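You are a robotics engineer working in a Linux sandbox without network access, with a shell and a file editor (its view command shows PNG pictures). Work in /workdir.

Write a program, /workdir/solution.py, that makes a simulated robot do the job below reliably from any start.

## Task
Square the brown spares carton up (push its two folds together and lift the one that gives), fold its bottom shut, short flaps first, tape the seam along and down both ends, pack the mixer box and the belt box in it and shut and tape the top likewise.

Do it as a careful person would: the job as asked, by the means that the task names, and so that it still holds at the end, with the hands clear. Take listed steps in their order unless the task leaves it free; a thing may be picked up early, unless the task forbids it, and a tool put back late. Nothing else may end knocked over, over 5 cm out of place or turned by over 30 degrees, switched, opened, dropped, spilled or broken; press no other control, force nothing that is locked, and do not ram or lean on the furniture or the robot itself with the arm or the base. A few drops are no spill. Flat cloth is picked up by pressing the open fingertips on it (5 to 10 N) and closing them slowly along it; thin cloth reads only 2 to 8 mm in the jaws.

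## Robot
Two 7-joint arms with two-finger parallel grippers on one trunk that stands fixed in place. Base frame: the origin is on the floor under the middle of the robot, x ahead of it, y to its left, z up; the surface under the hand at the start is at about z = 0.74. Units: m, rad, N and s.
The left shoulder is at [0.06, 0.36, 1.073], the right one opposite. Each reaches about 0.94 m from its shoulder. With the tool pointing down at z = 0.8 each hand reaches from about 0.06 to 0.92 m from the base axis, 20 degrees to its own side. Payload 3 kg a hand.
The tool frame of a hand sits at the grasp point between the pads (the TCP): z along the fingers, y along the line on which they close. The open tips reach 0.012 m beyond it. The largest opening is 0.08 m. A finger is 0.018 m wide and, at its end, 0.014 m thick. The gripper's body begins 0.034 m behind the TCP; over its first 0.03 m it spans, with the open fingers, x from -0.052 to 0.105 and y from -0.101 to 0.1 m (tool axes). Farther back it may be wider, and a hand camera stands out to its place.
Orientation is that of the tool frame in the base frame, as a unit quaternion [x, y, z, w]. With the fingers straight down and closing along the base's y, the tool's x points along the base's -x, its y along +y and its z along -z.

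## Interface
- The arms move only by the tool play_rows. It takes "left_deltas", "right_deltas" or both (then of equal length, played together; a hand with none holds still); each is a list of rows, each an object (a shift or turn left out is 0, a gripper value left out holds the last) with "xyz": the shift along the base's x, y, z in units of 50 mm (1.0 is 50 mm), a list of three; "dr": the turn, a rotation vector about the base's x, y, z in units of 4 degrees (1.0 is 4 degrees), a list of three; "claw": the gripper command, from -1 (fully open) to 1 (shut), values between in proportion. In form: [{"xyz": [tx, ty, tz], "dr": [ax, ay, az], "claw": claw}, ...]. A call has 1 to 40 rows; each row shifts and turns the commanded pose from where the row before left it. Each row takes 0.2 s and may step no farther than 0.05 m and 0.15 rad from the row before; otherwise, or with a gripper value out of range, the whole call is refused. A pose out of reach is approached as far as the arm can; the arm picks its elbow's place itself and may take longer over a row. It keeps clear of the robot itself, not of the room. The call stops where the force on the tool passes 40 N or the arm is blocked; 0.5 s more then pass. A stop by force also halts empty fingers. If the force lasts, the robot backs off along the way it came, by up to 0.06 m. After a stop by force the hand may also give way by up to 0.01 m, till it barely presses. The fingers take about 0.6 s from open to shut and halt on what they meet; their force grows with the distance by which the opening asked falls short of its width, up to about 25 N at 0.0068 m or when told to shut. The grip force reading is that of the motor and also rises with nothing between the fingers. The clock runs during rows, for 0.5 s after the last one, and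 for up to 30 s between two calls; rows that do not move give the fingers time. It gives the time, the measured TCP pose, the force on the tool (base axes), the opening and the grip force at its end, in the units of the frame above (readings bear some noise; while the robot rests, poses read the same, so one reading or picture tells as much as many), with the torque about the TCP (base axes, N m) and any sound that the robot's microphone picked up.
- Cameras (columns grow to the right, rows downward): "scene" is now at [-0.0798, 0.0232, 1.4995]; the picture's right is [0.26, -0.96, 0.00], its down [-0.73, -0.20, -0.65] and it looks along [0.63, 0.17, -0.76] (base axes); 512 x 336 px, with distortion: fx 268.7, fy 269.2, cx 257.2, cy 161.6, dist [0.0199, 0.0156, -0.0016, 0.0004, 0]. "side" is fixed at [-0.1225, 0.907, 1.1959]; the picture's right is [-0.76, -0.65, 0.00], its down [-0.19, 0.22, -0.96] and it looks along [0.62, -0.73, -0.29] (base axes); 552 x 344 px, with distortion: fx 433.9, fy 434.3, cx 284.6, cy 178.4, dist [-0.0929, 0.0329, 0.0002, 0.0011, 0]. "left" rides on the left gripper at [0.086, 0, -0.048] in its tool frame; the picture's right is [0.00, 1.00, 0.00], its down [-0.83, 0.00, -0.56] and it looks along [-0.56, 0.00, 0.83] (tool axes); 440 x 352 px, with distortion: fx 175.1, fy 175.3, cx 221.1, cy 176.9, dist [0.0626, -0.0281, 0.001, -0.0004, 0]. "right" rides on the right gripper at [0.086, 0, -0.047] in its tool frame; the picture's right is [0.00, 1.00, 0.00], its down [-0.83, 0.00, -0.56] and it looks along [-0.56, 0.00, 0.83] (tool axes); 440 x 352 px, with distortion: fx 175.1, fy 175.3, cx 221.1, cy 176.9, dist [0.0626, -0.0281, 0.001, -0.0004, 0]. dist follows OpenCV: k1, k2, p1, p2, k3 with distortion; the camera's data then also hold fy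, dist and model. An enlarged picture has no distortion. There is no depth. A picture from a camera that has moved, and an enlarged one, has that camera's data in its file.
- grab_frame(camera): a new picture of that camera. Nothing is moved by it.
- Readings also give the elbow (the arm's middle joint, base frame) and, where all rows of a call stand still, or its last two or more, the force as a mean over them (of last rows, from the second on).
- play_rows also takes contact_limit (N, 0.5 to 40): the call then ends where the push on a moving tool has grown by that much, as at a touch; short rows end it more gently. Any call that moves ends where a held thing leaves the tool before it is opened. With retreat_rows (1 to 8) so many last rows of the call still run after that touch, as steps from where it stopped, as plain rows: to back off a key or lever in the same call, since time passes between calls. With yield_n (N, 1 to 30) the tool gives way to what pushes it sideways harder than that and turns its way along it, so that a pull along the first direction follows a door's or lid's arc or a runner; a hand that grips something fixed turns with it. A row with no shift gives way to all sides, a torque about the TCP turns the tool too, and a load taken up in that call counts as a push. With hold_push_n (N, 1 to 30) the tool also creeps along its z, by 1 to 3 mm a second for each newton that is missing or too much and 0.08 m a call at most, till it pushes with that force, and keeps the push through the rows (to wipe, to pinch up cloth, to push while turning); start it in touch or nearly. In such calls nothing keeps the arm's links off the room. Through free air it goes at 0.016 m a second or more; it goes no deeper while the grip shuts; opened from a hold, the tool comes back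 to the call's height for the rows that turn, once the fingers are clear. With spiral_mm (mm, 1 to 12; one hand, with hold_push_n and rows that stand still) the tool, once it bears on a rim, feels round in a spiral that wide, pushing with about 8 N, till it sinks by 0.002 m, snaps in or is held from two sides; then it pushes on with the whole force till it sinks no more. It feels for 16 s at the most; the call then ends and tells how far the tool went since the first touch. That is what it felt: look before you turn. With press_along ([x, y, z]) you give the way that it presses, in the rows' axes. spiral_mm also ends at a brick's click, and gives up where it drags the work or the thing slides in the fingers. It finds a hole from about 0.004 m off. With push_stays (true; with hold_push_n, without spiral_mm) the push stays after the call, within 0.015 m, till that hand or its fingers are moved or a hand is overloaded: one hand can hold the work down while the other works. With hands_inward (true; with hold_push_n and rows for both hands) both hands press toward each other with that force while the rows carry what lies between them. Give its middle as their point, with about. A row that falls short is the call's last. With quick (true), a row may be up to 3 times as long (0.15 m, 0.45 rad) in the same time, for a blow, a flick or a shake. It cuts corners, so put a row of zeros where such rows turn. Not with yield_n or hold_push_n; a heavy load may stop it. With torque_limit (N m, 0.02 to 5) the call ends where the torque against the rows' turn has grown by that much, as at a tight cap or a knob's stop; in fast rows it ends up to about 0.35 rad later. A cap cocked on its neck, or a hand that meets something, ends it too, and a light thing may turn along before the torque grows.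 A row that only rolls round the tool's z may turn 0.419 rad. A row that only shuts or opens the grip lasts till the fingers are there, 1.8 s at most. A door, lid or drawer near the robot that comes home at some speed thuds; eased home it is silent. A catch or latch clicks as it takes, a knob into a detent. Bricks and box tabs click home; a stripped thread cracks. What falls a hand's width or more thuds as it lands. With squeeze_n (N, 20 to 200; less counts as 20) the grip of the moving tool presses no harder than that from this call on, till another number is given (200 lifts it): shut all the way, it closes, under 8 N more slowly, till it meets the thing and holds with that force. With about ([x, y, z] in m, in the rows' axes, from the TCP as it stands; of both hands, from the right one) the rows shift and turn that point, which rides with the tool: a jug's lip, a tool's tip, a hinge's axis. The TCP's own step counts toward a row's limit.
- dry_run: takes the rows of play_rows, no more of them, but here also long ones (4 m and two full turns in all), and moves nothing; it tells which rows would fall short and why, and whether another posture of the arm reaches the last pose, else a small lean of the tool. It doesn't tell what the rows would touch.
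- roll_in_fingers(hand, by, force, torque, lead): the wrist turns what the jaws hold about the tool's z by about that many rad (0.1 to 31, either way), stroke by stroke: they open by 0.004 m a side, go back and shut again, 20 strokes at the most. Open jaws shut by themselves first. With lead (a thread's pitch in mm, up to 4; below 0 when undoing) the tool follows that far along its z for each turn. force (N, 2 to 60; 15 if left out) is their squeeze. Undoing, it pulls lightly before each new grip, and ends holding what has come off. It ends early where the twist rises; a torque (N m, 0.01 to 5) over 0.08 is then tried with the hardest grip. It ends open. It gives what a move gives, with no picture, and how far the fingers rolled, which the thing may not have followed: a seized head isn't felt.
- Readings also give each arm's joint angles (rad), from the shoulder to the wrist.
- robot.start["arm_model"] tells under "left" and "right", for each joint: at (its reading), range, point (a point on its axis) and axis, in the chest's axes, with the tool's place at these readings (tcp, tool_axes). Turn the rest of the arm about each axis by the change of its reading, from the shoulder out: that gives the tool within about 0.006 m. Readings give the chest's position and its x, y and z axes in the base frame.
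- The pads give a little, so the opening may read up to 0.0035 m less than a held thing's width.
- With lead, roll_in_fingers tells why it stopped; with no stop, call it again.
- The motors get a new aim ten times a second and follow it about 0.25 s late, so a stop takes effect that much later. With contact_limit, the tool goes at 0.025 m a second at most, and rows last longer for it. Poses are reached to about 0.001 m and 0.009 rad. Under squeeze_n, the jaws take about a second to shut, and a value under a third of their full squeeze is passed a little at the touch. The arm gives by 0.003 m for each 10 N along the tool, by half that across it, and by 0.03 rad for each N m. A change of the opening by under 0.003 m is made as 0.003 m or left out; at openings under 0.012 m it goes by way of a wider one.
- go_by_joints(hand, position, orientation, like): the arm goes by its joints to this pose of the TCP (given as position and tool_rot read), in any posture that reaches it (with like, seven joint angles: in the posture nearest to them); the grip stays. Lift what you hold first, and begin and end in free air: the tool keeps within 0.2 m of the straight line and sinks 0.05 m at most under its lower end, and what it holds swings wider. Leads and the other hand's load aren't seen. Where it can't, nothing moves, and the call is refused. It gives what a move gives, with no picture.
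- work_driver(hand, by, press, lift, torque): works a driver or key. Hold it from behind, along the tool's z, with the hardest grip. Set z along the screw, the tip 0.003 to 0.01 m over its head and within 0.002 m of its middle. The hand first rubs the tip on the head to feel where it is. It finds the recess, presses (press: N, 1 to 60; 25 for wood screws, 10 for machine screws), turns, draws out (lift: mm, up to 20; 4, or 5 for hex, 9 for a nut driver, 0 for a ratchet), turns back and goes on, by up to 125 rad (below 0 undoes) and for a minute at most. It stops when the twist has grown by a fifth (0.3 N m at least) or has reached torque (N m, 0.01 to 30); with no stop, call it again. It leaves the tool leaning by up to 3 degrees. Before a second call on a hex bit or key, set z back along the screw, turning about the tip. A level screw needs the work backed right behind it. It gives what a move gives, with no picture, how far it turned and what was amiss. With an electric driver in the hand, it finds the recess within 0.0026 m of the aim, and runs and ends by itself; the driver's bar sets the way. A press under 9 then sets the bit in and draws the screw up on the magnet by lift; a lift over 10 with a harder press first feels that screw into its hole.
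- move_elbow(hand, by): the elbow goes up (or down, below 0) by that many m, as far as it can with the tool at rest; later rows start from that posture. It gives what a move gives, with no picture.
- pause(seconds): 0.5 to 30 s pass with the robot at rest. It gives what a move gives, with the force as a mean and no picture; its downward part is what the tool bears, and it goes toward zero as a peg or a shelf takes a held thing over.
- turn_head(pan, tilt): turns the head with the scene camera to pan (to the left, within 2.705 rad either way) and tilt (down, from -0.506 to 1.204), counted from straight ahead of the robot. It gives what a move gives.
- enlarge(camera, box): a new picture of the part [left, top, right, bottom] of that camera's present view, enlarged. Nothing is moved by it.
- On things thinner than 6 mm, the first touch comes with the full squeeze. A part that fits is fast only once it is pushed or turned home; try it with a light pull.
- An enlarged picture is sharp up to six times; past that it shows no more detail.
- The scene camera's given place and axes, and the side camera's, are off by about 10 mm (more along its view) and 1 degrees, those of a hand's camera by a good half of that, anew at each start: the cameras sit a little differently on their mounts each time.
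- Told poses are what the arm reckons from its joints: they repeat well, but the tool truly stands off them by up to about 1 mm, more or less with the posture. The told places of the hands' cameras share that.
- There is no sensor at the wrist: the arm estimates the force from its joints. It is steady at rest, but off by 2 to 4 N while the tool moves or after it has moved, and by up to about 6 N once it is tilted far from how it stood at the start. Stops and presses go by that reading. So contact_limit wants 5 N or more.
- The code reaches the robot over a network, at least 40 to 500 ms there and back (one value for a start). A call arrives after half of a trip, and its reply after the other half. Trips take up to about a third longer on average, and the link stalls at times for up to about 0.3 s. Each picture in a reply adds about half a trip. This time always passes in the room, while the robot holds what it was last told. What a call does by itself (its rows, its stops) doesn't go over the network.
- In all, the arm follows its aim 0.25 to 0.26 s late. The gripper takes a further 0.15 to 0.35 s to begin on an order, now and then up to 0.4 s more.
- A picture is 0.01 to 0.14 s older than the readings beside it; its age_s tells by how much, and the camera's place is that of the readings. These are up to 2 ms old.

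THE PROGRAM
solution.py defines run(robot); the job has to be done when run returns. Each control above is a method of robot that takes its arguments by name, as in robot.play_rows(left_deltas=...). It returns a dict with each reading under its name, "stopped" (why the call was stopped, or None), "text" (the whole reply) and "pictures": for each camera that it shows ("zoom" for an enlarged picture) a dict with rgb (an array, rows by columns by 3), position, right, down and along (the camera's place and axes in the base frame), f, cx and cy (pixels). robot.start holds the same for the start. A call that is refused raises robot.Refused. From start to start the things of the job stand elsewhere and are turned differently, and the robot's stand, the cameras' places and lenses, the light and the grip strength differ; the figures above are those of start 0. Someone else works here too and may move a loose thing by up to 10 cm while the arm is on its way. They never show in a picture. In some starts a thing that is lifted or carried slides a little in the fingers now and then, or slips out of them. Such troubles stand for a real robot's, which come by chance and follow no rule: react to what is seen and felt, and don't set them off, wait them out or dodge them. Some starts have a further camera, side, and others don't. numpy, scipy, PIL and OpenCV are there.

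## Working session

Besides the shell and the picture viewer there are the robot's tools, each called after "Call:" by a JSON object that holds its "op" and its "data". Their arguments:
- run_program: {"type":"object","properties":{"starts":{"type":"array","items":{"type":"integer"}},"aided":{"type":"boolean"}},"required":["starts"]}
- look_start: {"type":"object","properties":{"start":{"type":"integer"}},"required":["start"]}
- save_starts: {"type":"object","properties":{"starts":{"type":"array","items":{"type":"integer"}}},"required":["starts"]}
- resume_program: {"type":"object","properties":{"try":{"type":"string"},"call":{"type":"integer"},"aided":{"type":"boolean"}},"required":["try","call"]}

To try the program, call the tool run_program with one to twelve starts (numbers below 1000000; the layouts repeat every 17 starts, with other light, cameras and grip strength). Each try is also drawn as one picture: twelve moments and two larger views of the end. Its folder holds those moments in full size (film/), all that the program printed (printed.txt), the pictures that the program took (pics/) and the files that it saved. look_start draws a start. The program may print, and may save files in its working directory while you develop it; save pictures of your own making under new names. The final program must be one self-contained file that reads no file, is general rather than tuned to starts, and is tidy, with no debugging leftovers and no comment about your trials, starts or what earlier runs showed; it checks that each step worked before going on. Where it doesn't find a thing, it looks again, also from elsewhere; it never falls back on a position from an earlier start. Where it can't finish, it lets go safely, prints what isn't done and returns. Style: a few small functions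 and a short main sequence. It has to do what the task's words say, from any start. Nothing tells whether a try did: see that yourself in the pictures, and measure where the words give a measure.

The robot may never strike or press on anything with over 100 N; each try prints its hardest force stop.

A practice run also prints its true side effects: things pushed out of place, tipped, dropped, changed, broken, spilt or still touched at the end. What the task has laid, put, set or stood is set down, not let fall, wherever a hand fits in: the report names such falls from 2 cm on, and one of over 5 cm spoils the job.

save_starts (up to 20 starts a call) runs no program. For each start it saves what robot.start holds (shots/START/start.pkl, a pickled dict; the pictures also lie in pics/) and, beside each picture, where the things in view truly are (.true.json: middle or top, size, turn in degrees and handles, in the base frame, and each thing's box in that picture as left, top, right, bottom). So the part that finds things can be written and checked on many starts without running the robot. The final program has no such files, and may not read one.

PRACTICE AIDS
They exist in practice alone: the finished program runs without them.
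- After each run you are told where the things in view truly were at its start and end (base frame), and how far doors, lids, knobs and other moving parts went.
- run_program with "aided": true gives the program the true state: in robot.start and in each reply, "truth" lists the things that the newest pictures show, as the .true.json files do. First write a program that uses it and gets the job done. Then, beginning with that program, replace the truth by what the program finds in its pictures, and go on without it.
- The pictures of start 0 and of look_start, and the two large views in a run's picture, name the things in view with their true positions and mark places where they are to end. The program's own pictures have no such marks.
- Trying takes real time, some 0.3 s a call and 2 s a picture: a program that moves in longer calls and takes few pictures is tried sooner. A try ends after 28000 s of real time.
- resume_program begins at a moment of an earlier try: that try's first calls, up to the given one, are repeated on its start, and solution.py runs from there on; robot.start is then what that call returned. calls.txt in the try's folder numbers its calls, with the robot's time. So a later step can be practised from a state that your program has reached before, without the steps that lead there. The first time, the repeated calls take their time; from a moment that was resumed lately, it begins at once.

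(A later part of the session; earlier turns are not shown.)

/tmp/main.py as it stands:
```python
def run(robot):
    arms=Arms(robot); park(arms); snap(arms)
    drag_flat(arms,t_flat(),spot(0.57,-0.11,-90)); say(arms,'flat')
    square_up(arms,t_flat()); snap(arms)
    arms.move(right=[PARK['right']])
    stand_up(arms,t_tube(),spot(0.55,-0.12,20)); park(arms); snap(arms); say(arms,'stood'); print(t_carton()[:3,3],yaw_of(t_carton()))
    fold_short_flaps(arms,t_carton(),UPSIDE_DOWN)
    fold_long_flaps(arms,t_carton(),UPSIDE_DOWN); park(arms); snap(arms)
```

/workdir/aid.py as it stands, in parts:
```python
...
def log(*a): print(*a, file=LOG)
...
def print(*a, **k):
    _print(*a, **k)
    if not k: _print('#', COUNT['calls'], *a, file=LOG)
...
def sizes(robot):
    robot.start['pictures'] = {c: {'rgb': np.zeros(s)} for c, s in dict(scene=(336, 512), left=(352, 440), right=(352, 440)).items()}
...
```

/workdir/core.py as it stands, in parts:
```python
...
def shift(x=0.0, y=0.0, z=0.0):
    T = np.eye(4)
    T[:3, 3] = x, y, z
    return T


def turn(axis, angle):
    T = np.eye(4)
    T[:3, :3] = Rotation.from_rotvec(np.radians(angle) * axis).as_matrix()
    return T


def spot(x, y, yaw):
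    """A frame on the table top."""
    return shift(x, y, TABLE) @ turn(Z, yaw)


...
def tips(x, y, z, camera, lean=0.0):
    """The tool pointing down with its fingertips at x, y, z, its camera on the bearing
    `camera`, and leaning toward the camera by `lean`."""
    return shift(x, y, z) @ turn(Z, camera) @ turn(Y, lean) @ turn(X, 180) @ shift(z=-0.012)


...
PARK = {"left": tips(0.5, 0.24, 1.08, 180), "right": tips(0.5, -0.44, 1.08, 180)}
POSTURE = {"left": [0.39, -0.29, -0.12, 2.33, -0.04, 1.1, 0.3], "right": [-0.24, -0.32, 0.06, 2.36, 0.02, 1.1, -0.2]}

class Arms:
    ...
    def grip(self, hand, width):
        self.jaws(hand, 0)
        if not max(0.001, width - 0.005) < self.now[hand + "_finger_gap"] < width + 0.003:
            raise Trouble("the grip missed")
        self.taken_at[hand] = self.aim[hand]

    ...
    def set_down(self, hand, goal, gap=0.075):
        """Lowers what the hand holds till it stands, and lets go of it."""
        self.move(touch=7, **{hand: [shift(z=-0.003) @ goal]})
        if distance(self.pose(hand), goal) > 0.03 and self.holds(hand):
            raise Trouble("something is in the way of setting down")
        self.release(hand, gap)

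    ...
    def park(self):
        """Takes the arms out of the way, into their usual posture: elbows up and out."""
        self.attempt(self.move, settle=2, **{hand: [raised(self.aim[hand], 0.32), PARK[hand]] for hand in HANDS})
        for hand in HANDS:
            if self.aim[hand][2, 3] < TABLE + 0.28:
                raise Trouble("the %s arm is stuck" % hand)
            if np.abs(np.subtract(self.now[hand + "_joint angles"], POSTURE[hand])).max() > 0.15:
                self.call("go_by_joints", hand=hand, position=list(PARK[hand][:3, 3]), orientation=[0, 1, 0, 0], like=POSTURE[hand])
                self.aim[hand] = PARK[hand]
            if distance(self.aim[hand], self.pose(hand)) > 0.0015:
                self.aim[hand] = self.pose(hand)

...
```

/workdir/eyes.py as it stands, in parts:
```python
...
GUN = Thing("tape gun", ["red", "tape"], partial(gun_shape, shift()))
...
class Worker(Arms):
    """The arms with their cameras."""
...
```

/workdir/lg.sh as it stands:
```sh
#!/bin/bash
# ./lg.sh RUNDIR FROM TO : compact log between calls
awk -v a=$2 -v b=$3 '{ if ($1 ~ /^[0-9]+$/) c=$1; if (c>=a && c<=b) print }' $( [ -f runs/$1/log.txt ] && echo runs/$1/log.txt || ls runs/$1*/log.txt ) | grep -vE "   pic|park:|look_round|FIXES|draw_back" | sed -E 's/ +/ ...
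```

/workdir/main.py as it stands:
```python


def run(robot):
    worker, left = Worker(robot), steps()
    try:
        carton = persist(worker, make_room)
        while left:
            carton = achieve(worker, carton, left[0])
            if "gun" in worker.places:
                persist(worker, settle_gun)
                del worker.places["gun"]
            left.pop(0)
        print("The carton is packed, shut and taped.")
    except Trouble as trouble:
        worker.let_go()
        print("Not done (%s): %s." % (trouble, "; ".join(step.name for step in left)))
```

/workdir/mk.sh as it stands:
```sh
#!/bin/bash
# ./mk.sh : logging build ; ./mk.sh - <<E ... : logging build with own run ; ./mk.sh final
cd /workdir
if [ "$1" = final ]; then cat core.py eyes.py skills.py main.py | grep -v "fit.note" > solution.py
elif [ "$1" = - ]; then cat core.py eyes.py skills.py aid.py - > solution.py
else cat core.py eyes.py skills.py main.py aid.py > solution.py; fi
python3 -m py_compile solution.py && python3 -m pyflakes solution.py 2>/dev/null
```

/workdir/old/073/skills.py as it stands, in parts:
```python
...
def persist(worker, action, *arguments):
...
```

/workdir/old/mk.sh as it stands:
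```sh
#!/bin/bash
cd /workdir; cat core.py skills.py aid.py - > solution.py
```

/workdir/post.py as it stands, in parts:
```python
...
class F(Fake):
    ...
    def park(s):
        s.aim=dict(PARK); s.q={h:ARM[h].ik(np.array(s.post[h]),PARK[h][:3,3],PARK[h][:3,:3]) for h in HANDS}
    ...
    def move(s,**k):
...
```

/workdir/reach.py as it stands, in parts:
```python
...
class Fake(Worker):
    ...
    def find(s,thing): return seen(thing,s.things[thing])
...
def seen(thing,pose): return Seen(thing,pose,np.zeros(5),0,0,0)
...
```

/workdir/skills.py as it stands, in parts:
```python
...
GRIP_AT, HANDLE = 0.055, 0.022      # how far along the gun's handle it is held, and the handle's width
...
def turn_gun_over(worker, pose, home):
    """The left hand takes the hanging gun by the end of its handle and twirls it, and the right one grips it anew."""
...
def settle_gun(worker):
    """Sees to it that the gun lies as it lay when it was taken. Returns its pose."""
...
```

```bash
cd /workdir && wc -l core.py eyes.py skills.py main.py old/073/* && grep -n "def persist\|def achieve\|def steps" *.py old/073/* ; diff old/073/skills.py skills.py | tail -150
```

```text
  215 core.py
  311 eyes.py
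  429 skills.py
   16 main.py
  200 old/073/core.py
  308 old/073/eyes.py
   15 old/073/main.py
  462 old/073/skills.py
 1956 total
aid.py:62:def achieve(worker, carton, step):
solution.py:917:def persist(worker, action, *arguments):
solution.py:928:def achieve(worker, carton, step):
solution.py:961:def steps():
solution.py:1030:def achieve(worker, carton, step):
old/073/skills.py:409:def persist(worker, action, *arguments):
old/073/skills.py:420:def achieve(worker, carton, step):
old/073/skills.py:453:def steps():
29,30c29,30
< def carry(worker, hand, thing, pose, goal, hold, width):
<     """Takes a thing to another place, low over the table."""
---
> def carry(worker, hand, thing, pose, goal, hold, width, lift=0.047):
>     """Takes a thing to another place on the table."""
32c32,33
<     worker.move(step=0.02, **{hand: [shift(z=0.047) @ T @ hold for T in [pose] + way_between(pose, goal)]})
---
>     way = [shift(z=lift) @ T for T in [pose] + way_between(pose, goal)] + [shift(z=0.04) @ goal]
>     worker.move(step=0.02, **{hand: [T @ hold for T in way]})
244c245
<     worker.set_down("left", goal, 0.075)
---
>     worker.set_down("left", goal)
371a373,407
> def turn_gun_over(worker, pose, home):
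>     """The left hand takes the hanging gun by the end of its handle and twirls it, and the right one grips it anew."""
>     x, y = worker.places["carton"][:2, 3]
>     pick(worker, "right", FLIPPED_GUN, pose, tips(GRIP_AT - 0.03, 0, 0.008, 180, 4), HANDLE)
>     right = tips(x - 0.03, y - 0.24, TABLE + 0.25, 120, -70)
>     left = right @ shift(0.075) @ turn(Y, -90) @ turn(Z, 90)
>     worker.move(right=[raised(worker.aim["right"], 0.27), tips(x, y - 0.26, TABLE + 0.27, 120), right], step=0.02, swing=0.08)
>     worker.move(left=[left @ shift(z=-0.07), left], gap=0.08, step=0.025, settle=2)
>     worker.grip("left", 0.026)
>     worker.release("right")
>     worker.move(right=[right @ shift(z=-0.09)])
>     worker.move(left=[left @ turn(Z, angle) for angle in (90, 180)], swing=0.1)
>     worker.move(right=[right @ shift(-0.03, 0, -0.09), right @ shift(-0.03)], step=0.02, settle=2)
>     worker.grip("right", HANDLE)
>     worker.taken_at["right"] = home @ GUN_HOLD
>     worker.release("left")
>     worker.move(left=[worker.aim["left"] @ shift(z=-0.07), shift(z=0.06) @ PARK["left"] @ turn(Z, 90)])
>     worker.let_go()
> 
> 
> def settle_gun(worker):
>     """Sees to it that the gun lies as it lay when it was taken. Returns its pose."""
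>     for _ in range(4):
>         seen = worker.find(GUN, FLIPPED_GUN)
>         home = worker.places.get("gun", seen.pose)
>         moved, turned = distance(seen.pose @ GUN_HOLD, home @ GUN_HOLD), abs(wrap(yaw_of(seen.pose) - yaw_of(home)))
>         if seen.thing is FLIPPED_GUN:
>             turn_gun_over(worker, seen.pose, home)
>         elif moved > 0.025 or turned > 12:
>             carry(worker, "right", GUN, seen.pose, home, GUN_HOLD, HANDLE, lift=0.047 if moved < 0.1 and turned < 30 else 0.235)
>         else:
>             return seen.pose
>     raise Trouble("the gun does not stay in its place")
> 
> 
379c415
<     home = worker.places.setdefault("gun", pick(worker, "right", GUN, worker.find(GUN).pose, GUN_HOLD, HANDLE))
---
>     home = worker.places.setdefault("gun", pick(worker, "right", GUN, settle_gun(worker), GUN_HOLD, HANDLE))
394,462d429
< 
< def return_gun(worker):
<     """Sees to it that the gun lies where it was taken from."""
<     home, pose = worker.places["gun"], worker.find(GUN).pose
<     if distance(pose @ GUN_HOLD, home @ GUN_HOLD) > 0.025 or abs(wrap(yaw_of(pose) - yaw_of(home))) > 12:
<         carry(worker, "right", GUN, pose, home, GUN_HOLD, HANDLE)
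<     del worker.places["gun"]
< 
< 
< # The job
< 
< # A mark is (cameras, part of the carton, paint, least share). A step in one go is done anew after any trouble.
< Step = namedtuple("Step", "name action result marks in_one_go", defaults=[(), False])
< 
< 
< def persist(worker, action, *arguments):
<     for tries_left in (2, 1, 0):
<         try:
<             return action(worker, *arguments)
<         except Trouble as trouble:
<             print("Trouble:", trouble)
<             worker.let_go()
<             if not tries_left:
<                 raise
< 
< 
< def achieve(worker, carton, step):
<     """Does the step till the carton is seen to be as it should."""
<     for _ in range(6):
<         either, counts = (step.result, carton.thing), True
<         try:
<             step.action(worker, carton)
<             worker.park()
<         except Trouble as trouble:
<             print("Trouble:", trouble)
<             worker.let_go()
<             either, counts = either if step.marks else either[::-1], not step.in_one_go
<         carton = persist(worker, Worker.find_carton, *either)
<         if counts and carton.thing is step.result and all(showing(carton, *mark) > share for *mark, share in step.marks):
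<             return carton
<     raise Trouble("it keeps failing")
< 
< 
< def shutting(end, rim, long):
<     """The steps that shut one end, its long flaps standing at the angle `long`."""
<     strip, top = both_ways(0.01), rim + CARD
<     tape = [(["scene", *HANDS], block(both_ways(END - 0.01), strip, [top]), "tape", 0.8),
<             (["scene"], block([-END], strip, [top - 0.03, top - 0.01]), "tape", 0.6),
<             (["left"], block([END], strip, [top - 0.03, top - 0.01]), "tape", 0.4)]
<     return [Step("fold the %s's short flaps" % end, partial(fold_short_flaps, rim=rim), standing(rim, 88, long)),
<             Step("fold the %s's long flaps" % end, partial(fold_long_flaps, rim=rim), standing(rim, 88, 50)),
<             Step("tape the " + end, partial(tape_seam, rim=rim), standing(rim, 90, 90), tape, in_one_go=True)]
< 
< 
< def packing(thing, floor):
<     mark = HANDS, thing.corners @ (shift(z=floor) @ turn(Z, 90)).T, thing.paints[0], 0.05
<     return Step("pack the " + thing.name, partial(pack, thing=thing, floor=floor), standing(UPRIGHT, 0, -58), [mark])
< 
< 
< def steps():
<     return [Step("square the carton up", square_up, TUBE),
<             Step("stand it bottom up", partial(swing_up, yaw=-10, lean=0), standing(UPSIDE_DOWN, 0, 0)),
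<             *shutting("bottom", UPSIDE_DOWN, 0),
<             Step("lay it on its end", lay_on_end, ON_END),
<             Step("stand it upright", partial(swing_up, yaw=-100, lean=20), standing(UPRIGHT, 0, 0)),
<             Step("spread the long flaps", spread_long_flaps, standing(UPRIGHT, 0, -58)),
<             packing(MIXER, 2 * CARD),
<             packing(BELT, 2 * CARD + MIXER.size[2]),
<             *shutting("top", UPRIGHT, -58)]
```

```bash
cd /workdir && sed -n 908,975p solution.py > /tmp/a.txt; sed -n '/^# The job/,$p' old/073/skills.py > /tmp/b.txt; diff /tmp/a.txt /tmp/b.txt; cat reach.py post.py t.py
```

```text
1,3d0
<     del worker.places["gun"]
< 
< 
64,68d60
< 
< 
< # ---- development logging ----
< import sys, time
< np.set_printoptions(precision=3, suppress=True, linewidth=200)
"""offline reach check: fake arms follow the paths from the park posture"""
import numpy as np, sys
from kin import Arm
exec(open('core.py').read()+open('eyes.py').read()+open('skills.py').read())
np.seterr(all='ignore')
ARM={h:Arm(h) for h in HANDS}
for a in ARM.values(): a.lim[3,0]=0.5
def chain(h,q):
    p,R,P,A=ARM[h].fk(q); z=R[:,2]; K=[P[0],P[3],P[4],p-0.222*z,p-0.11*z]
    return np.vstack([np.linspace(a,b,6) for a,b in zip(K,K[1:])])
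class Fake(Worker):
    sounds='rip snap'
    def __setattr__(s,k,v):
        if k!='sounds': object.__setattr__(s,k,v)
    def __init__(s):
        s.worst={h:(9,0,0) for h in HANDS}; s.d=(9,0); s.n=0; s.places={}; s.taken_at={}; s.low=9; s.things={}; s.Q=[]; s.park()
    def park(s):
        s.aim=dict(PARK); s.q={h:ARM[h].ik(np.array(POSTURE[h]),PARK[h][:3,3],PARK[h][:3,:3]) for h in HANDS}
    def move(s,**k):
        P={h:k[h] for h in HANDS if h in k}; s.n+=1
        for i in range(max(map(len,P.values()))):
            for h in P:
                T=P[h][min(i,len(P[h])-1)]; a=ARM[h]; s.aim[h]=T
                if s.worst[h][0]<-0.5: continue
                s.q[h]=q=a.follow(s.q[h],[(T[:3,3],T[:3,:3])],null=0.05)[0]
                m=np.minimum(q-a.lim[:,0],a.lim[:,1]-q); v=m.min() if np.linalg.norm(a.fk(q)[0]-T[:3,3])<0.002 else -9
                if v<s.worst[h][0]: s.worst[h]=(max(v,-9),m.argmin()+1,s.n)
            C=[chain(h,s.q[h]) for h in HANDS]; s.low=min(s.low,*(c[:,2].min()-TABLE for c in C))
            s.d=min(s.d,(np.linalg.norm(C[0][:,None]-C[1][None],axis=2).min(),s.n))
        s.Q.append(dict(s.q))
    def pose(s,h): return s.aim[h]
    def grip(s,*a): pass
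    def call(s,*a,**k): pass
    def jaws(s,*a): pass
    def confirm(s,thing,pose,*a): return pose
    def find(s,thing): return seen(thing,s.things[thing])
    def set_down(s,hand,goal,gap): s.move(**{hand:[goal]})
    def __str__(f): return ' '.join('%5.2f j%d m%-2d'%f.worst[h] if f.worst[h][0]<9 else '      -     ' for h in HANDS)+' d%.2f m%d low%.2f'%(*f.d,f.low)
def seen(thing,pose): return Seen(thing,pose,np.zeros(5),0,0,0)
handle_in_hand=lambda w: np.eye(4)
"""offline: margins of every step for several park postures"""
import reach as RR
from reach import *
from multiprocessing import Pool
exec(open('main.py').read(),RR.__dict__)
RR.handle_line=lambda w: np.zeros(2)
class F(Fake):
    def __init__(s,post):
        s.post=post; s.el={h:9 for h in HANDS}; s.now={'right_finger_gap':0.022}; Fake.__init__(s)
    def park(s):
        s.aim=dict(PARK); s.q={h:ARM[h].ik(np.array(s.post[h]),PARK[h][:3,3],PARK[h][:3,:3]) for h in HANDS}
    def let_go(s): pass
    def release(s,*a): pass
    def attempt(s,f,*a,**k): f(*a,**k)
    def find_carton(s,*t): return s.next
    def move(s,**k):
        P={h:k[h] for h in HANDS if h in k}; s.n+=1
        for i in range(max(map(len,P.values()))):
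            for h in P:
                T=P[h][min(i,len(P[h])-1)]; a=ARM[h]; s.aim[h]=T
                if s.worst[h][0]<-0.5: continue
                s.q[h]=q=a.follow(s.q[h],[(T[:3,3],T[:3,:3])],null=0.01)[0]
                m=np.minimum(q-a.lim[:,0],a.lim[:,1]-q); p,_,J,_=a.fk(q); v=m.min() if np.linalg.norm(p-T[:3,3])<0.002 else -9
                if v<s.worst[h][0]: s.worst[h]=(max(v,-9),m.argmin()+1,s.n)
                s.el[h]=min(s.el[h],np.hypot(J[3][0]+0.08,J[3][1]))
            C=[chain(h,s.q[h]) for h in HANDS]; s.d=min(s.d,(np.linalg.norm(C[0][:,None]-C[1][None],axis=2).min(),s.n))
        s.Q.append(dict(s.q))
def noop(*a,**k): pass
RR.Roller.check=noop; RR.Roller.feel_top=lambda s,x: s.go(s.top(x))
def roll(s,wall,start,end,depths):
    s.go(wall(start,-0.007),wall(start,depths[0]),wall(end,depths[0]+.1*abs(end-start))); return depths[0]
RR.Roller.roll=roll; RR.Roller.cut=lambda s: s.go(s.near(0.004-TAIL,.008,52),s.near(0.004-TAIL,.006,38))
def job(arg):
    name,post,(x,y,fy)=arg; w=F(post); w.places['carton']=O=spot(x,y,-10); fx=min(.55,x+.065); T=spot(min(0.555,x+0.05),y,np.interp(x,[.46,.505],[26,22]))
    w.things={GUN:spot(.55,y-.36,15),MIXER:spot(.36,fy+.37,90),BELT:spot(.72,fy+.37,90)}
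    st=lambda rim,a,b,P: seen(standing(rim,a,b),P)
    if name=='square': RR.square_up(w,seen(RR.FLAT,spot(fx,fy,-90)))
    if name=='swing1': RR.swing_up(w,seen(RR.TUBE,spot(fx,fy+.075,-90)),-10,0)
    if name=='shortB': RR.fold_short_flaps(w,st(.176,0,0,O),.176)
    if name=='longB': RR.fold_long_flaps(w,st(.176,88,0,O),.176)
    if name=='shuntB': RR.shunt(w,st(.176,88,50,O),.176,T)
    w.things={RR.GUN:spot(.55,y-.36,15),RR.MIXER:spot(.36,fy+.37,90),RR.BELT:spot(.72,fy+.37,90)}
    if name=='tapeB': RR.tape_seam(w,st(.176,88,50,T),.176)
    if name=='lay': RR.lay_on_end(w,st(.176,90,90,T))
    if name=='swing2': RR.swing_up(w,seen(RR.ON_END,T@turn(Z,-90)),-100,20)
    if name=='spread': RR.spread_long_flaps(w,st(.102,0,0,O))
    if name=='mixer': RR.pack(w,st(.102,0,-58,O),RR.MIXER,.006)
    if name=='belt': RR.pack(w,st(.102,0,-58,O),RR.BELT,.044)
    if name=='shortT': RR.fold_short_flaps(w,st(.102,0,-58,O),.102)
    if name=='longT': RR.fold_long_flaps(w,st(.102,88,-58,O),.102)
    if name=='shuntT': RR.shunt(w,st(.102,88,50,O),.102,T)
    if name=='tapeT': RR.tape_seam(w,st(.102,88,50,T),.102)
    return w.worst,w.el,w.d
NAMES='square swing1 shortB longB shuntB tapeB lay swing2 spread mixer belt shortT longT shuntT tapeT'.split()
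PLACES=[(.46,-.11,-.13),(.5,-.11,-.13),(.555,-.11,-.13),(.555,-.0585,.02)]
def posture(l,r): return {'left':[l,-0.3,0.25-l,2.33,0.1,1.1,0.2],'right':[r,-0.32,-0.18-r,2.36,0,1.1,-0.17]}
if __name__=='__main__':
    P=eval(sys.argv[1]); names=sys.argv[2:] or NAMES
    with Pool() as pool:
        for name in names:
            line=''
            for l,r in P:
                R=pool.map(job,[(name,posture(l,r),p) for p in PLACES])
                line+=' | '+' '.join('%5.2fj%d e%.2f'%(*min(w[h] for w,_,_ in R)[:2],min(e[h] for _,e,_ in R)) if R[0][0][h][0]<9 else '      -      ' for h in HANDS)+' d%.2f'%min(d for _,_,d in R)[0]
            print('%-7s'%name+line,flush=True)
from post import *
np.set_printoptions(precision=2,suppress=True,linewidth=200)
F.release=noop
for x,y,_ in PLACES:
  for gy in (90,0,-60):
    w=F(POSTURE); w.places['carton']=spot(x,y,-10)
    RR.turn_gun_over(w,spot(.43,y-.4,gy),spot(.5,y-.38,15)); print(x,y,gy,w,{h:round(e,2) for h,e in w.el.items()}, [float(q['left'][6].round(2)) for q in w.Q[3:]])
```

```bash
cd /workdir && (echo; echo; cat /tmp/b.txt) >> skills.py && python3 - <<'E'
s=open('skills.py').read()
s=s.replace('for angle in (90, 180)], swing=0.1)','for angle in (-90, -180)], swing=0.1)')
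s=s.replace('shift(z=0.06) @ PARK["left"] @ turn(Z, 90)])','shift(z=0.06) @ PARK["left"]])')
open('skills.py','w').write(s)
s=open('core.py').read()
s=s.replace('"left": [0.39, -0.29, -0.12, 2.33, -0.04, 1.1, 0.3]','"left": [0.42, -0.29, -0.15, 2.33, -0.05, 1.1, 0.31]').replace('.max() > 0.15:','.max() > 0.12:')
open('core.py','w').write(s)
s=open('reach.py').read()
s=s.replace("def find(s,thing): return seen(thing,s.things[thing])","def find(s,thing,*more): return seen(thing,s.things[thing])").replace("def set_down(s,hand,goal,gap):","def set_down(s,hand,goal,gap=0):")
open('reach.py','w').write(s)
E
./mk.sh && timeout 500 python3 t.py && timeout 300 python3 post.py "[(0.3,-0.12),(0.42,-0.24),(0.54,-0.36)]"
```

```text
(no output)
```

```bash
cd /workdir && ./mk.sh; echo rc $?; python3 -m pyflakes solution.py; echo rc $?; timeout 500 python3 t.py ; timeout 300 python3 post.py "[(0.3,-0.12),(0.42,-0.24),(0.54,-0.36)]"
```

```text
rc 1
rc 1
0.46 -0.11 90  0.54 j7 m8   0.30 j4 m1  d0.18 m7 low9.00 {'left': np.float64(0.26), 'right': np.float64(0.35)} [-1.42, -1.42, 1.53, 1.53, 0.48]
0.46 -0.11 0  0.54 j7 m8   0.34 j4 m1  d0.18 m7 low9.00 {'left': np.float64(0.26), 'right': np.float64(0.35)} [-1.42, -1.42, 1.53, 1.53, 0.48]
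0.46 -0.11 -60  0.54 j7 m8   0.34 j4 m1  d0.19 m4 low9.00 {'left': np.float64(0.26), 'right': np.float64(0.32)} [-1.42, -1.42, 1.53, 1.53, 0.48]
0.5 -0.11 90  0.60 j7 m8   0.30 j4 m1  d0.19 m7 low9.00 {'left': np.float64(0.28), 'right': np.float64(0.38)} [-1.48, -1.48, 1.47, 1.47, 0.46]
0.5 -0.11 0  0.60 j7 m8   0.34 j4 m1  d0.19 m7 low9.00 {'left': np.float64(0.28), 'right': np.float64(0.37)} [-1.48, -1.48, 1.47, 1.47, 0.46]
0.5 -0.11 -60  0.60 j7 m8   0.34 j4 m1  d0.20 m4 low9.00 {'left': np.float64(0.28), 'right': np.float64(0.35)} [-1.48, -1.48, 1.47, 1.47, 0.46]
0.555 -0.11 90  0.45 j4 m6   0.30 j4 m1  d0.19 m7 low9.00 {'left': np.float64(0.3), 'right': np.float64(0.39)} [-1.56, -1.56, 1.43, 1.43, 0.43]
0.555 -0.11 0  0.45 j4 m6   0.34 j4 m1  d0.20 m4 low9.00 {'left': np.float64(0.3), 'right': np.float64(0.37)} [-1.56, -1.56, 1.43, 1.43, 0.43]
0.555 -0.11 -60  0.45 j4 m6   0.34 j4 m1  d0.21 m4 low9.00 {'left': np.float64(0.3), 'right': np.float64(0.35)} [-1.56, -1.56, 1.43, 1.43, 0.43]
0.555 -0.0585 90  0.73 j7 m8   0.25 j4 m1  d0.21 m7 low9.00 {'left': np.float64(0.29), 'right': np.float64(0.38)} [-1.62, -1.62, 1.33, 1.33, 0.46]
0.555 -0.0585 0  0.73 j7 m8   0.29 j4 m1  d0.22 m4 low9.00 {'left': np.float64(0.29), 'right': np.float64(0.35)} [-1.62, -1.62, 1.33, 1.33, 0.46]
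0.555 -0.0585 -60  0.73 j7 m8   0.29 j4 m1  d0.22 m4 low9.00 {'left': np.float64(0.29), 'right': np.float64(0.32)} [-1.62, -1.62, 1.33, 1.33, 0.46]
square  |  0.56j4 e0.40  0.49j4 e0.36 d0.14 |  0.56j4 e0.39  0.49j4 e0.37 d0.14 |  0.56j4 e0.38  0.48j4 e0.37 d0.14
swing1  |  0.17j4 e0.30       -       d0.25 |  0.17j4 e0.32       -       d0.25 |  0.16j4 e0.32       -       d0.24
shortB  |  0.57j4 e0.34  0.44j4 e0.43 d0.18 |  0.57j4 e0.33  0.44j4 e0.43 d0.19 |  0.57j4 e0.32  0.44j4 e0.44 d0.20
longB   |  0.72j4 e0.35  0.24j4 e0.39 d0.17 |  0.72j4 e0.34  0.25j4 e0.39 d0.17 |  0.72j4 e0.33  0.26j4 e0.38 d0.17
shuntB  |  0.36j4 e0.31  0.76j4 e0.41 d0.22 |  0.36j4 e0.30  0.76j4 e0.41 d0.22 |  0.36j4 e0.29  0.76j4 e0.41 d0.23
tapeB   |  0.36j7 e0.36  0.16j4 e0.36 d0.15 |  0.39j7 e0.35  0.17j4 e0.35 d0.16 |  0.43j7 e0.34  0.17j4 e0.33 d0.17
lay     |  0.08j5 e0.36  0.35j7 e0.52 d0.39 |  0.05j5 e0.34  0.34j7 e0.53 d0.39 |  0.02j5 e0.32  0.33j7 e0.54 d0.39
swing2  |  0.62j2 e0.32       -       d0.22 |  0.67j2 e0.31       -       d0.22 |  0.71j2 e0.30       -       d0.22
spread  |  0.72j4 e0.36  0.28j4 e0.39 d0.19 |  0.73j4 e0.36  0.28j4 e0.38 d0.19 |  0.74j4 e0.35  0.28j4 e0.37 d0.19
mixer   |  0.06j4 e0.35       -       d0.28 |  0.06j4 e0.34       -       d0.28 |  0.07j4 e0.32       -       d0.28
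belt    |  0.90j2 e0.35       -       d0.28 |  0.90j2 e0.34       -       d0.28 |  0.89j2 e0.33       -       d0.28
shortT  |  0.54j4 e0.33  0.59j4 e0.44 d0.20 |  0.54j4 e0.32  0.59j4 e0.45 d0.20 |  0.54j4 e0.31  0.59j4 e0.46 d0.21
longT   |  0.68j4 e0.33  0.23j4 e0.36 d0.17 |  0.68j4 e0.31  0.24j4 e0.37 d0.17 |  0.68j4 e0.28  0.25j4 e0.38 d0.17
shuntT  |  0.37j4 e0.22  0.78j4 e0.42 d0.23 |  0.37j4 e0.21  0.78j4 e0.43 d0.24 |  0.37j4 e0.20  0.78j4 e0.43 d0.24
tapeT   |  0.29j7 e0.36  0.22j4 e0.38 d0.16 |  0.33j7 e0.35  0.22j4 e0.37 d0.16 |  0.35j6 e0.34  0.22j4 e0.36 d0.17
python3.13: No module named pyflakes
```

```bash
cd /workdir && python3 - <<'E'
s=open('core.py').read()
s=s.replace('"left": [0.42, -0.29, -0.15, 2.33, -0.05, 1.1, 0.31]','"left": [0.39, -0.29, -0.12, 2.33, -0.04, 1.1, 0.3]').replace('.max() > 0.12:','.max() > 0.1:')
open('core.py','w').write(s)
E
sed -i 's/ && python3 -m pyflakes solution.py 2>\/dev\/null//' mk.sh; ./lg.sh 073_start68 60 95 230; echo; ./lg.sh 073_start77 128 160 200; grep PLACES runs/073_start77/log.txt | head -1;  grep FIXES runs/073_start77/log.txt | tail -1
```

```text
 fit flat carton lrlrs OK [.559 .019] -87.5 [] (1493, .98, .0, 147238, .74) err(-.2 .5 .5)
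 fit flat carton lrlrs OK [.559 .019] -87.5 [] (1493, .98, .0, 147238, .74) err(-.2 .5 .5)
 fit flat carton s OK [.559 .019] -87.4 [] (503, .99, .0, 76099, .75) err(-.2 .5 .6)
===== square the carton up after call 65 PLACES {'carton': [.555, -.0585, -10.0]}
66 square_up:614 t110 L[.549 .225 .802] F[0 -1 2] g59.8 R[.568 -.186 .799] F[1 0 0] g60.0 | lw=2 [.556, .094, .742] y-88 t0 
 fit flat carton s OK [.559 .019] -87.4 [] (449, .99, .0, 70379, .69) err(-.3 .5 .6)
68 square_up:616 t111 L[.549 .226 .77 ] F[-1 0 1] g59.8 R[.568 -.186 .77 ] F[2 1 1] g60.0 | lw=2 [.556, .094, .742] y-88 t0 
69 square_up:617 t114 L[.55 .212 .754] F[-3 25 5] g59.8 R[.568 -.173 .753] F[2 -26 3] g60.0 | lw=2 [.557, .094, .742] y-88 t0 
70 square_up:619 t120 L[.55 .213 .753] F[-1 3 0] g59.8 R[.566 -.131 .857] F[1 -3 0] g60.0 | lw=45 [.557, .093, .742] y-88 t0 
71 square_up:621 t126 L[.549 .257 .756] F[1 5 4] g59.8 R[.561 -.02 .905] F[1 -6 11] g60.0 | lw=90 [.557, .093, .742] y-88 t0 
72 square_up:623 t128 L[.541 .403 .902] F[0 0 0] g59.8 | lw=91 [.556, .093, .742] y-88 t0 
73 square_up:624 t132 R[.556 .082 .858] F[1 -2 3] g60.0 | lw=135 [.556, .094, .742] y-88 t0 
74 square_up:625 pause t148 | lw=135 [.556, .094, .742] y-88 t0 
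75 square_up:627 t154 R[.562 -.069 .985] F[2 4 -1] g60.0 | lw=92 [.556, .094, .742] y-88 t0 
 fit squared carton slr OK [.558 .095] -87.4 [-2] (515, .86, .0, 72091, .48) err(-.9 2.4 .6)
 fit flat carton slr NO [.613 .11 ] 1.9 [] (173, .8, .197, 46022, .17) err(-89.4 57.1 89.9)
===== stand it bottom up after call 83 PLACES {'carton': [.555, -.0585, -10.0]}
84 swing_up:635 t174 L[.402 .089 .896] F[1 -1 -2] g49.8 | lw=92 [.556, .094, .742] y-88 t0 
 fit squared carton s OK [.559 .095] -87.4 [-1] (242, .92, .0, 33478, .49) err(-1.4 3.5 .6)
86 swing_up:637 t176 L[.44 .09 .896] F[1 -1 -1] g49.8 | lw=92 [.556, .094, .742] y-88 t0 left hand out of reach, approached as far as the arm can: row 3 (row 3: the arm would meet the robot's body; short by .008 m and .0 rad)
# 86 Trouble: a pose was out of reach
87 let_go:197 t177 L[.439 .09 .896] F[1 -1 -1] g74.9 | lw=92 [.556, .094, .742] y-88 t0 
88 let_go:198 t178 L[.438 .091 .896] F[2 -2 -1] g74.9 | lw=92 [.556, .094, .742] y-88 t0 left hand out of reach, approached as far as the arm can: row 1 (row 1: the arm would meet the robot's body; short by .018 m and .0 rad)
# 88 Cut short: a pose was out of reach
89 let_go:199 t179 L[.437 .091 .909] F[3 -1 0] g74.9 | lw=92 [.556, .094, .742] y-88 t0 left hand out of reach, approached as far as the arm can: row 1 (row 1: the arm would meet the robot's body; short by .019 m and .0 rad)
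# 89 Cut short: a pose was out of reach
90 let_go:197 t180 R[.5 -.44 1.091] F[0 2 0] g75.0 | lw=92 [.556, .094, .742] y-88 t0 
91 let_go:198 t181 R[.5 -.44 1.091] F[0 2 0] g75.0 | lw=92 [.556, .094, .742] y-88 t0 
92 let_go:199 t181 R[.5 -.44 1.091] F[0 2 0] g75.0 | lw=92 [.556, .094, .742] y-88 t0 
# 93 Cut short: a pose was out of reach

128 shunt:681 t306 L[.43 -.092 .911] F[-3 0 4] g79.6 R[.649 -.129 .912] F[2 0 1] g80.0 | Bb=53 fbf=53 lbf=90 lw=87 rbf=90 [.567, -.181, .867] y23 t90 
129 shunt:682 t308 L[.41 -.083 .911] F[0 0 4] g79.5 R[.67 -.137 .912] F[1 0 1] g80.0 | Bb=53 fbf=53 lbf=90 lw=87 rbf=90 [.567, -.182, .866] y23 t90 
130 shunt:683 t309 L[.41 -.083 1.011] F[-1 0 3] g79.5 R[.67 -.137 1.013] F[0 0 1] g80.0 | Bb=53 fbf=53 lbf=90 lw=87 rbf=90 [.567, -.182, .866] y23 t90 
 fit carton slr OK [.54 -.11] 23.3 [3 88 88 66 58] (428, .84, .0, 53906, .4) err(-.1 -.1 .3)
 fit tape gun s OK [.45 -.515] 33.4 [] (233, 1.0, .0, 9304, .41) err(-2.4 1.4 -.6)
141 pick:528 t332 R[.495 -.486 .84 ] F[0 0 0] g80.0 | Bb=53 fbf=53 lbf=90 lw=87 rbf=90 [.567, -.182, .866] y23 t90 
 fit tape gun r OK [.453 -.514] 33.5 [] (223, .96, .0, 10943, .56) err(1.0 1.2 -.5)
143 pick:530 t336 R[.498 -.484 .767] F[0 0 1] g80.0 | Bb=53 fbf=53 lbf=90 lw=87 rbf=90 [.567, -.182, .866] y23 t90 
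144 grip:156 t338 R[.498 -.484 .767] F[0 0 1] g22.1 | GUN h[54 -1 -2] sag.1 tw.2 Bb=53 fbf=53 lbf=90 lw=87 rbf=90 [.567, -.182, .866] y23 t90 
 handle slope -.1 depth -12.5 grip 26
146 tape_seam:890 t341 R[.498 -.484 .999] F[0 0 -4] g21.9 | GUN h[55 0 -2] sag.2 tw-.6 Bb=53 fbf=53 lbf=90 lw=87 rbf=90 [.567, -.182, .866] y23 t90 
147 tape_seam:891 t343 R[.515 -.428 1.028] F[1 -1 1] g.0 thud | Bb=53 fbf=53 lbf=90 lw=87 rbf=90 [.567, -.182, .866] y23 t90 STOP in row 4 (right hand): the held thing left the tool; the commanded pos
# 147 Trouble: stopped in row 4 (right hand): the held thing left the tool; the commanded pose is now the measured one
148 let_go:197 t344 L[.5 .24 1.092] F[1 -1 1] g74.5 | Bb=53 fbf=53 lbf=90 lw=87 rbf=90 [.567, -.182, .866] y23 t90 
149 let_go:198 t345 L[.5 .24 1.092] F[1 -1 1] g74.5 | Bb=53 fbf=53 lbf=90 lw=87 rbf=90 [.567, -.182, .866] y23 t90 
150 let_go:199 t346 L[.5 .24 1.092] F[1 -1 1] g74.5 | Bb=53 fbf=53 lbf=90 lw=87 rbf=90 [.567, -.182, .866] y23 t90 
151 let_go:197 t347 R[.514 -.428 1.028] F[0 -1 0] g75.1 | Bb=53 fbf=53 lbf=90 lw=87 rbf=90 [.567, -.182, .866] y23 t90 
152 let_go:198 t349 R[.532 -.435 1.105] F[1 0 0] g75.1 | Bb=53 fbf=53 lbf=90 lw=87 rbf=90 [.567, -.182, .866] y23 t90 
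153 let_go:199 t350 R[.532 -.435 1.105] F[1 0 0] g75.1 | Bb=53 fbf=53 lbf=90 lw=87 rbf=90 [.567, -.182, .866] y23 t90 
 fit carton slr OK [.54 -.11] 23.2 [3 90 90 89 88] (411, .81, .0, 50120, .43) err(.1 -.1 .2)
 fit carton slr OK [.54 -.11] 23.2 [3 88 88 55 48] (455, .87, .0, 50950, .42) err(-.2 -.1 .2)
===== square the carton up after call 63 PLACES {'carton': [0.49, -0.11, -10.0]}
      FIXES {'scene': [0.00941, -0.00204, 0.0077, -0.00097, 0.00304, -0.00026], 'left': [-0.00083, 0.00402, 0.00974, -0.00427, -0.00276, -0.00897], 'right': [0.00123, 0.00077, 0.0083, -0.00493, -0.00322, 0.00115]}
```

```bash
cd /workdir && python3 - <<'E'
s=open('skills.py').read()
s=s.replace('left = right @ shift(0.075) @ turn(Y, -90) @ turn(Z, 90)','left = right @ shift(0.075) @ turn(Y, -90)')
s=s.replace('worker.grip("left", 0.026)','worker.grip("left", HANDLE)')
s=s.replace('for angle in (-90, -180)], swing=0.1)','for angle in (90, 180)], swing=0.1)')
s=s.replace('worker.move(left=[worker.aim["left"] @ shift(z=-0.07), shift(z=0.06) @ PARK["left"]])','worker.move(left=[left @ shift(z=-0.07) @ turn(Z, 180), shift(0, 0.15) @ left @ shift(z=-0.07) @ turn(Z, 90), PARK["left"]])')
open('skills.py','w').write(s)
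E
timeout 500 python3 t.py | cut -c1-200 | sed 's/np.float64//g'
./mk.sh - <<'E'
def run(robot):
    sizes(robot); w = Worker(robot)
    w.fixes.update({c: np.array(v) for c, v in {'scene': [0.00941, -0.00204, 0.0077, -0.00097, 0.00304, -0.00026], 'left': [-0.00083, 0.00402, 0.00974, -0.00427, -0.00276, -0.00897], 'right': [0.00123, 0.00077, 0.0083, -0.00493, -0.00322, 0.00115]}.items()})
    w.places['carton'] = spot(0.49, -0.11, -10)
    try:
        w.park()
        home = settle_gun(w)
        # flip on purpose
        global pick
        real = pick
        pick = lambda wk, hand, thing, pose, hold, width: real(wk, hand, GUN, pose, tips(GRIP_AT - 0.03, 0, 0.015, 180), width)
        turn_gun_over(w, home, shift(0, 0, -0.004) @ home @ turn(Z, -25) @ turn(Y, -4))
        pick = real
        log('--- flipped')
        w.places['gun'] = home
        persist(w, settle_gun)
        log('--- settled')
    except Trouble as t: print('GAVE UP', t)
E
```

```text
0.46 -0.11 90  0.71 j4 m8   0.30 j4 m1  d0.18 m7 low9.00 {'left': (0.32), 'right': (0.35)} [0.16, 0.16, -2.8, -2.8, 0.11]
0.46 -0.11 0  0.71 j4 m8   0.34 j4 m1  d0.18 m7 low9.00 {'left': (0.32), 'right': (0.35)} [0.16, 0.16, -2.8, -2.8, 0.11]
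0.46 -0.11 -60  0.71 j4 m8   0.34 j4 m1  d0.19 m4 low9.00 {'left': (0.32), 'right': (0.32)} [0.16, 0.16, -2.8, -2.8, 0.11]
0.5 -0.11 90  0.69 j4 m6   0.30 j4 m1  d0.19 m7 low9.00 {'left': (0.32), 'right': (0.38)} [0.09, 0.09, -2.88, -2.88, 0.14]
0.5 -0.11 0  0.69 j4 m6   0.34 j4 m1  d0.19 m7 low9.00 {'left': (0.32), 'right': (0.37)} [0.09, 0.09, -2.88, -2.88, 0.14]
0.5 -0.11 -60  0.69 j4 m6   0.34 j4 m1  d0.20 m4 low9.00 {'left': (0.32), 'right': (0.35)} [0.09, 0.09, -2.88, -2.88, 0.14]
0.555 -0.11 90  0.43 j4 m6   0.30 j4 m1  d0.19 m7 low9.00 {'left': (0.34), 'right': (0.39)} [-0.0, -0.0, -3.01, -3.01, 0.18]
0.555 -0.11 0  0.43 j4 m6   0.34 j4 m1  d0.20 m4 low9.00 {'left': (0.34), 'right': (0.37)} [-0.0, -0.0, -3.01, -3.01, 0.18]
0.555 -0.11 -60  0.43 j4 m6   0.34 j4 m1  d0.21 m4 low9.00 {'left': (0.34), 'right': (0.35)} [-0.0, -0.0, -3.01, -3.01, 0.18]
0.555 -0.0585 90  0.63 j7 m8   0.25 j4 m1  d0.21 m7 low9.00 {'left': (0.34), 'right': (0.38)} [-0.05, -0.05, -2.99, -2.99, 0.13]
0.555 -0.0585 0  0.63 j7 m8   0.29 j4 m1  d0.22 m4 low9.00 {'left': (0.34), 'right': (0.35)} [-0.05, -0.05, -2.99, -2.99, 0.13]
0.555 -0.0585 -60  0.63 j7 m8   0.29 j4 m1  d0.22 m4 low9.00 {'left': (0.34), 'right': (0.32)} [-0.05, -0.05, -2.99, -2.99, 0.13]
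```

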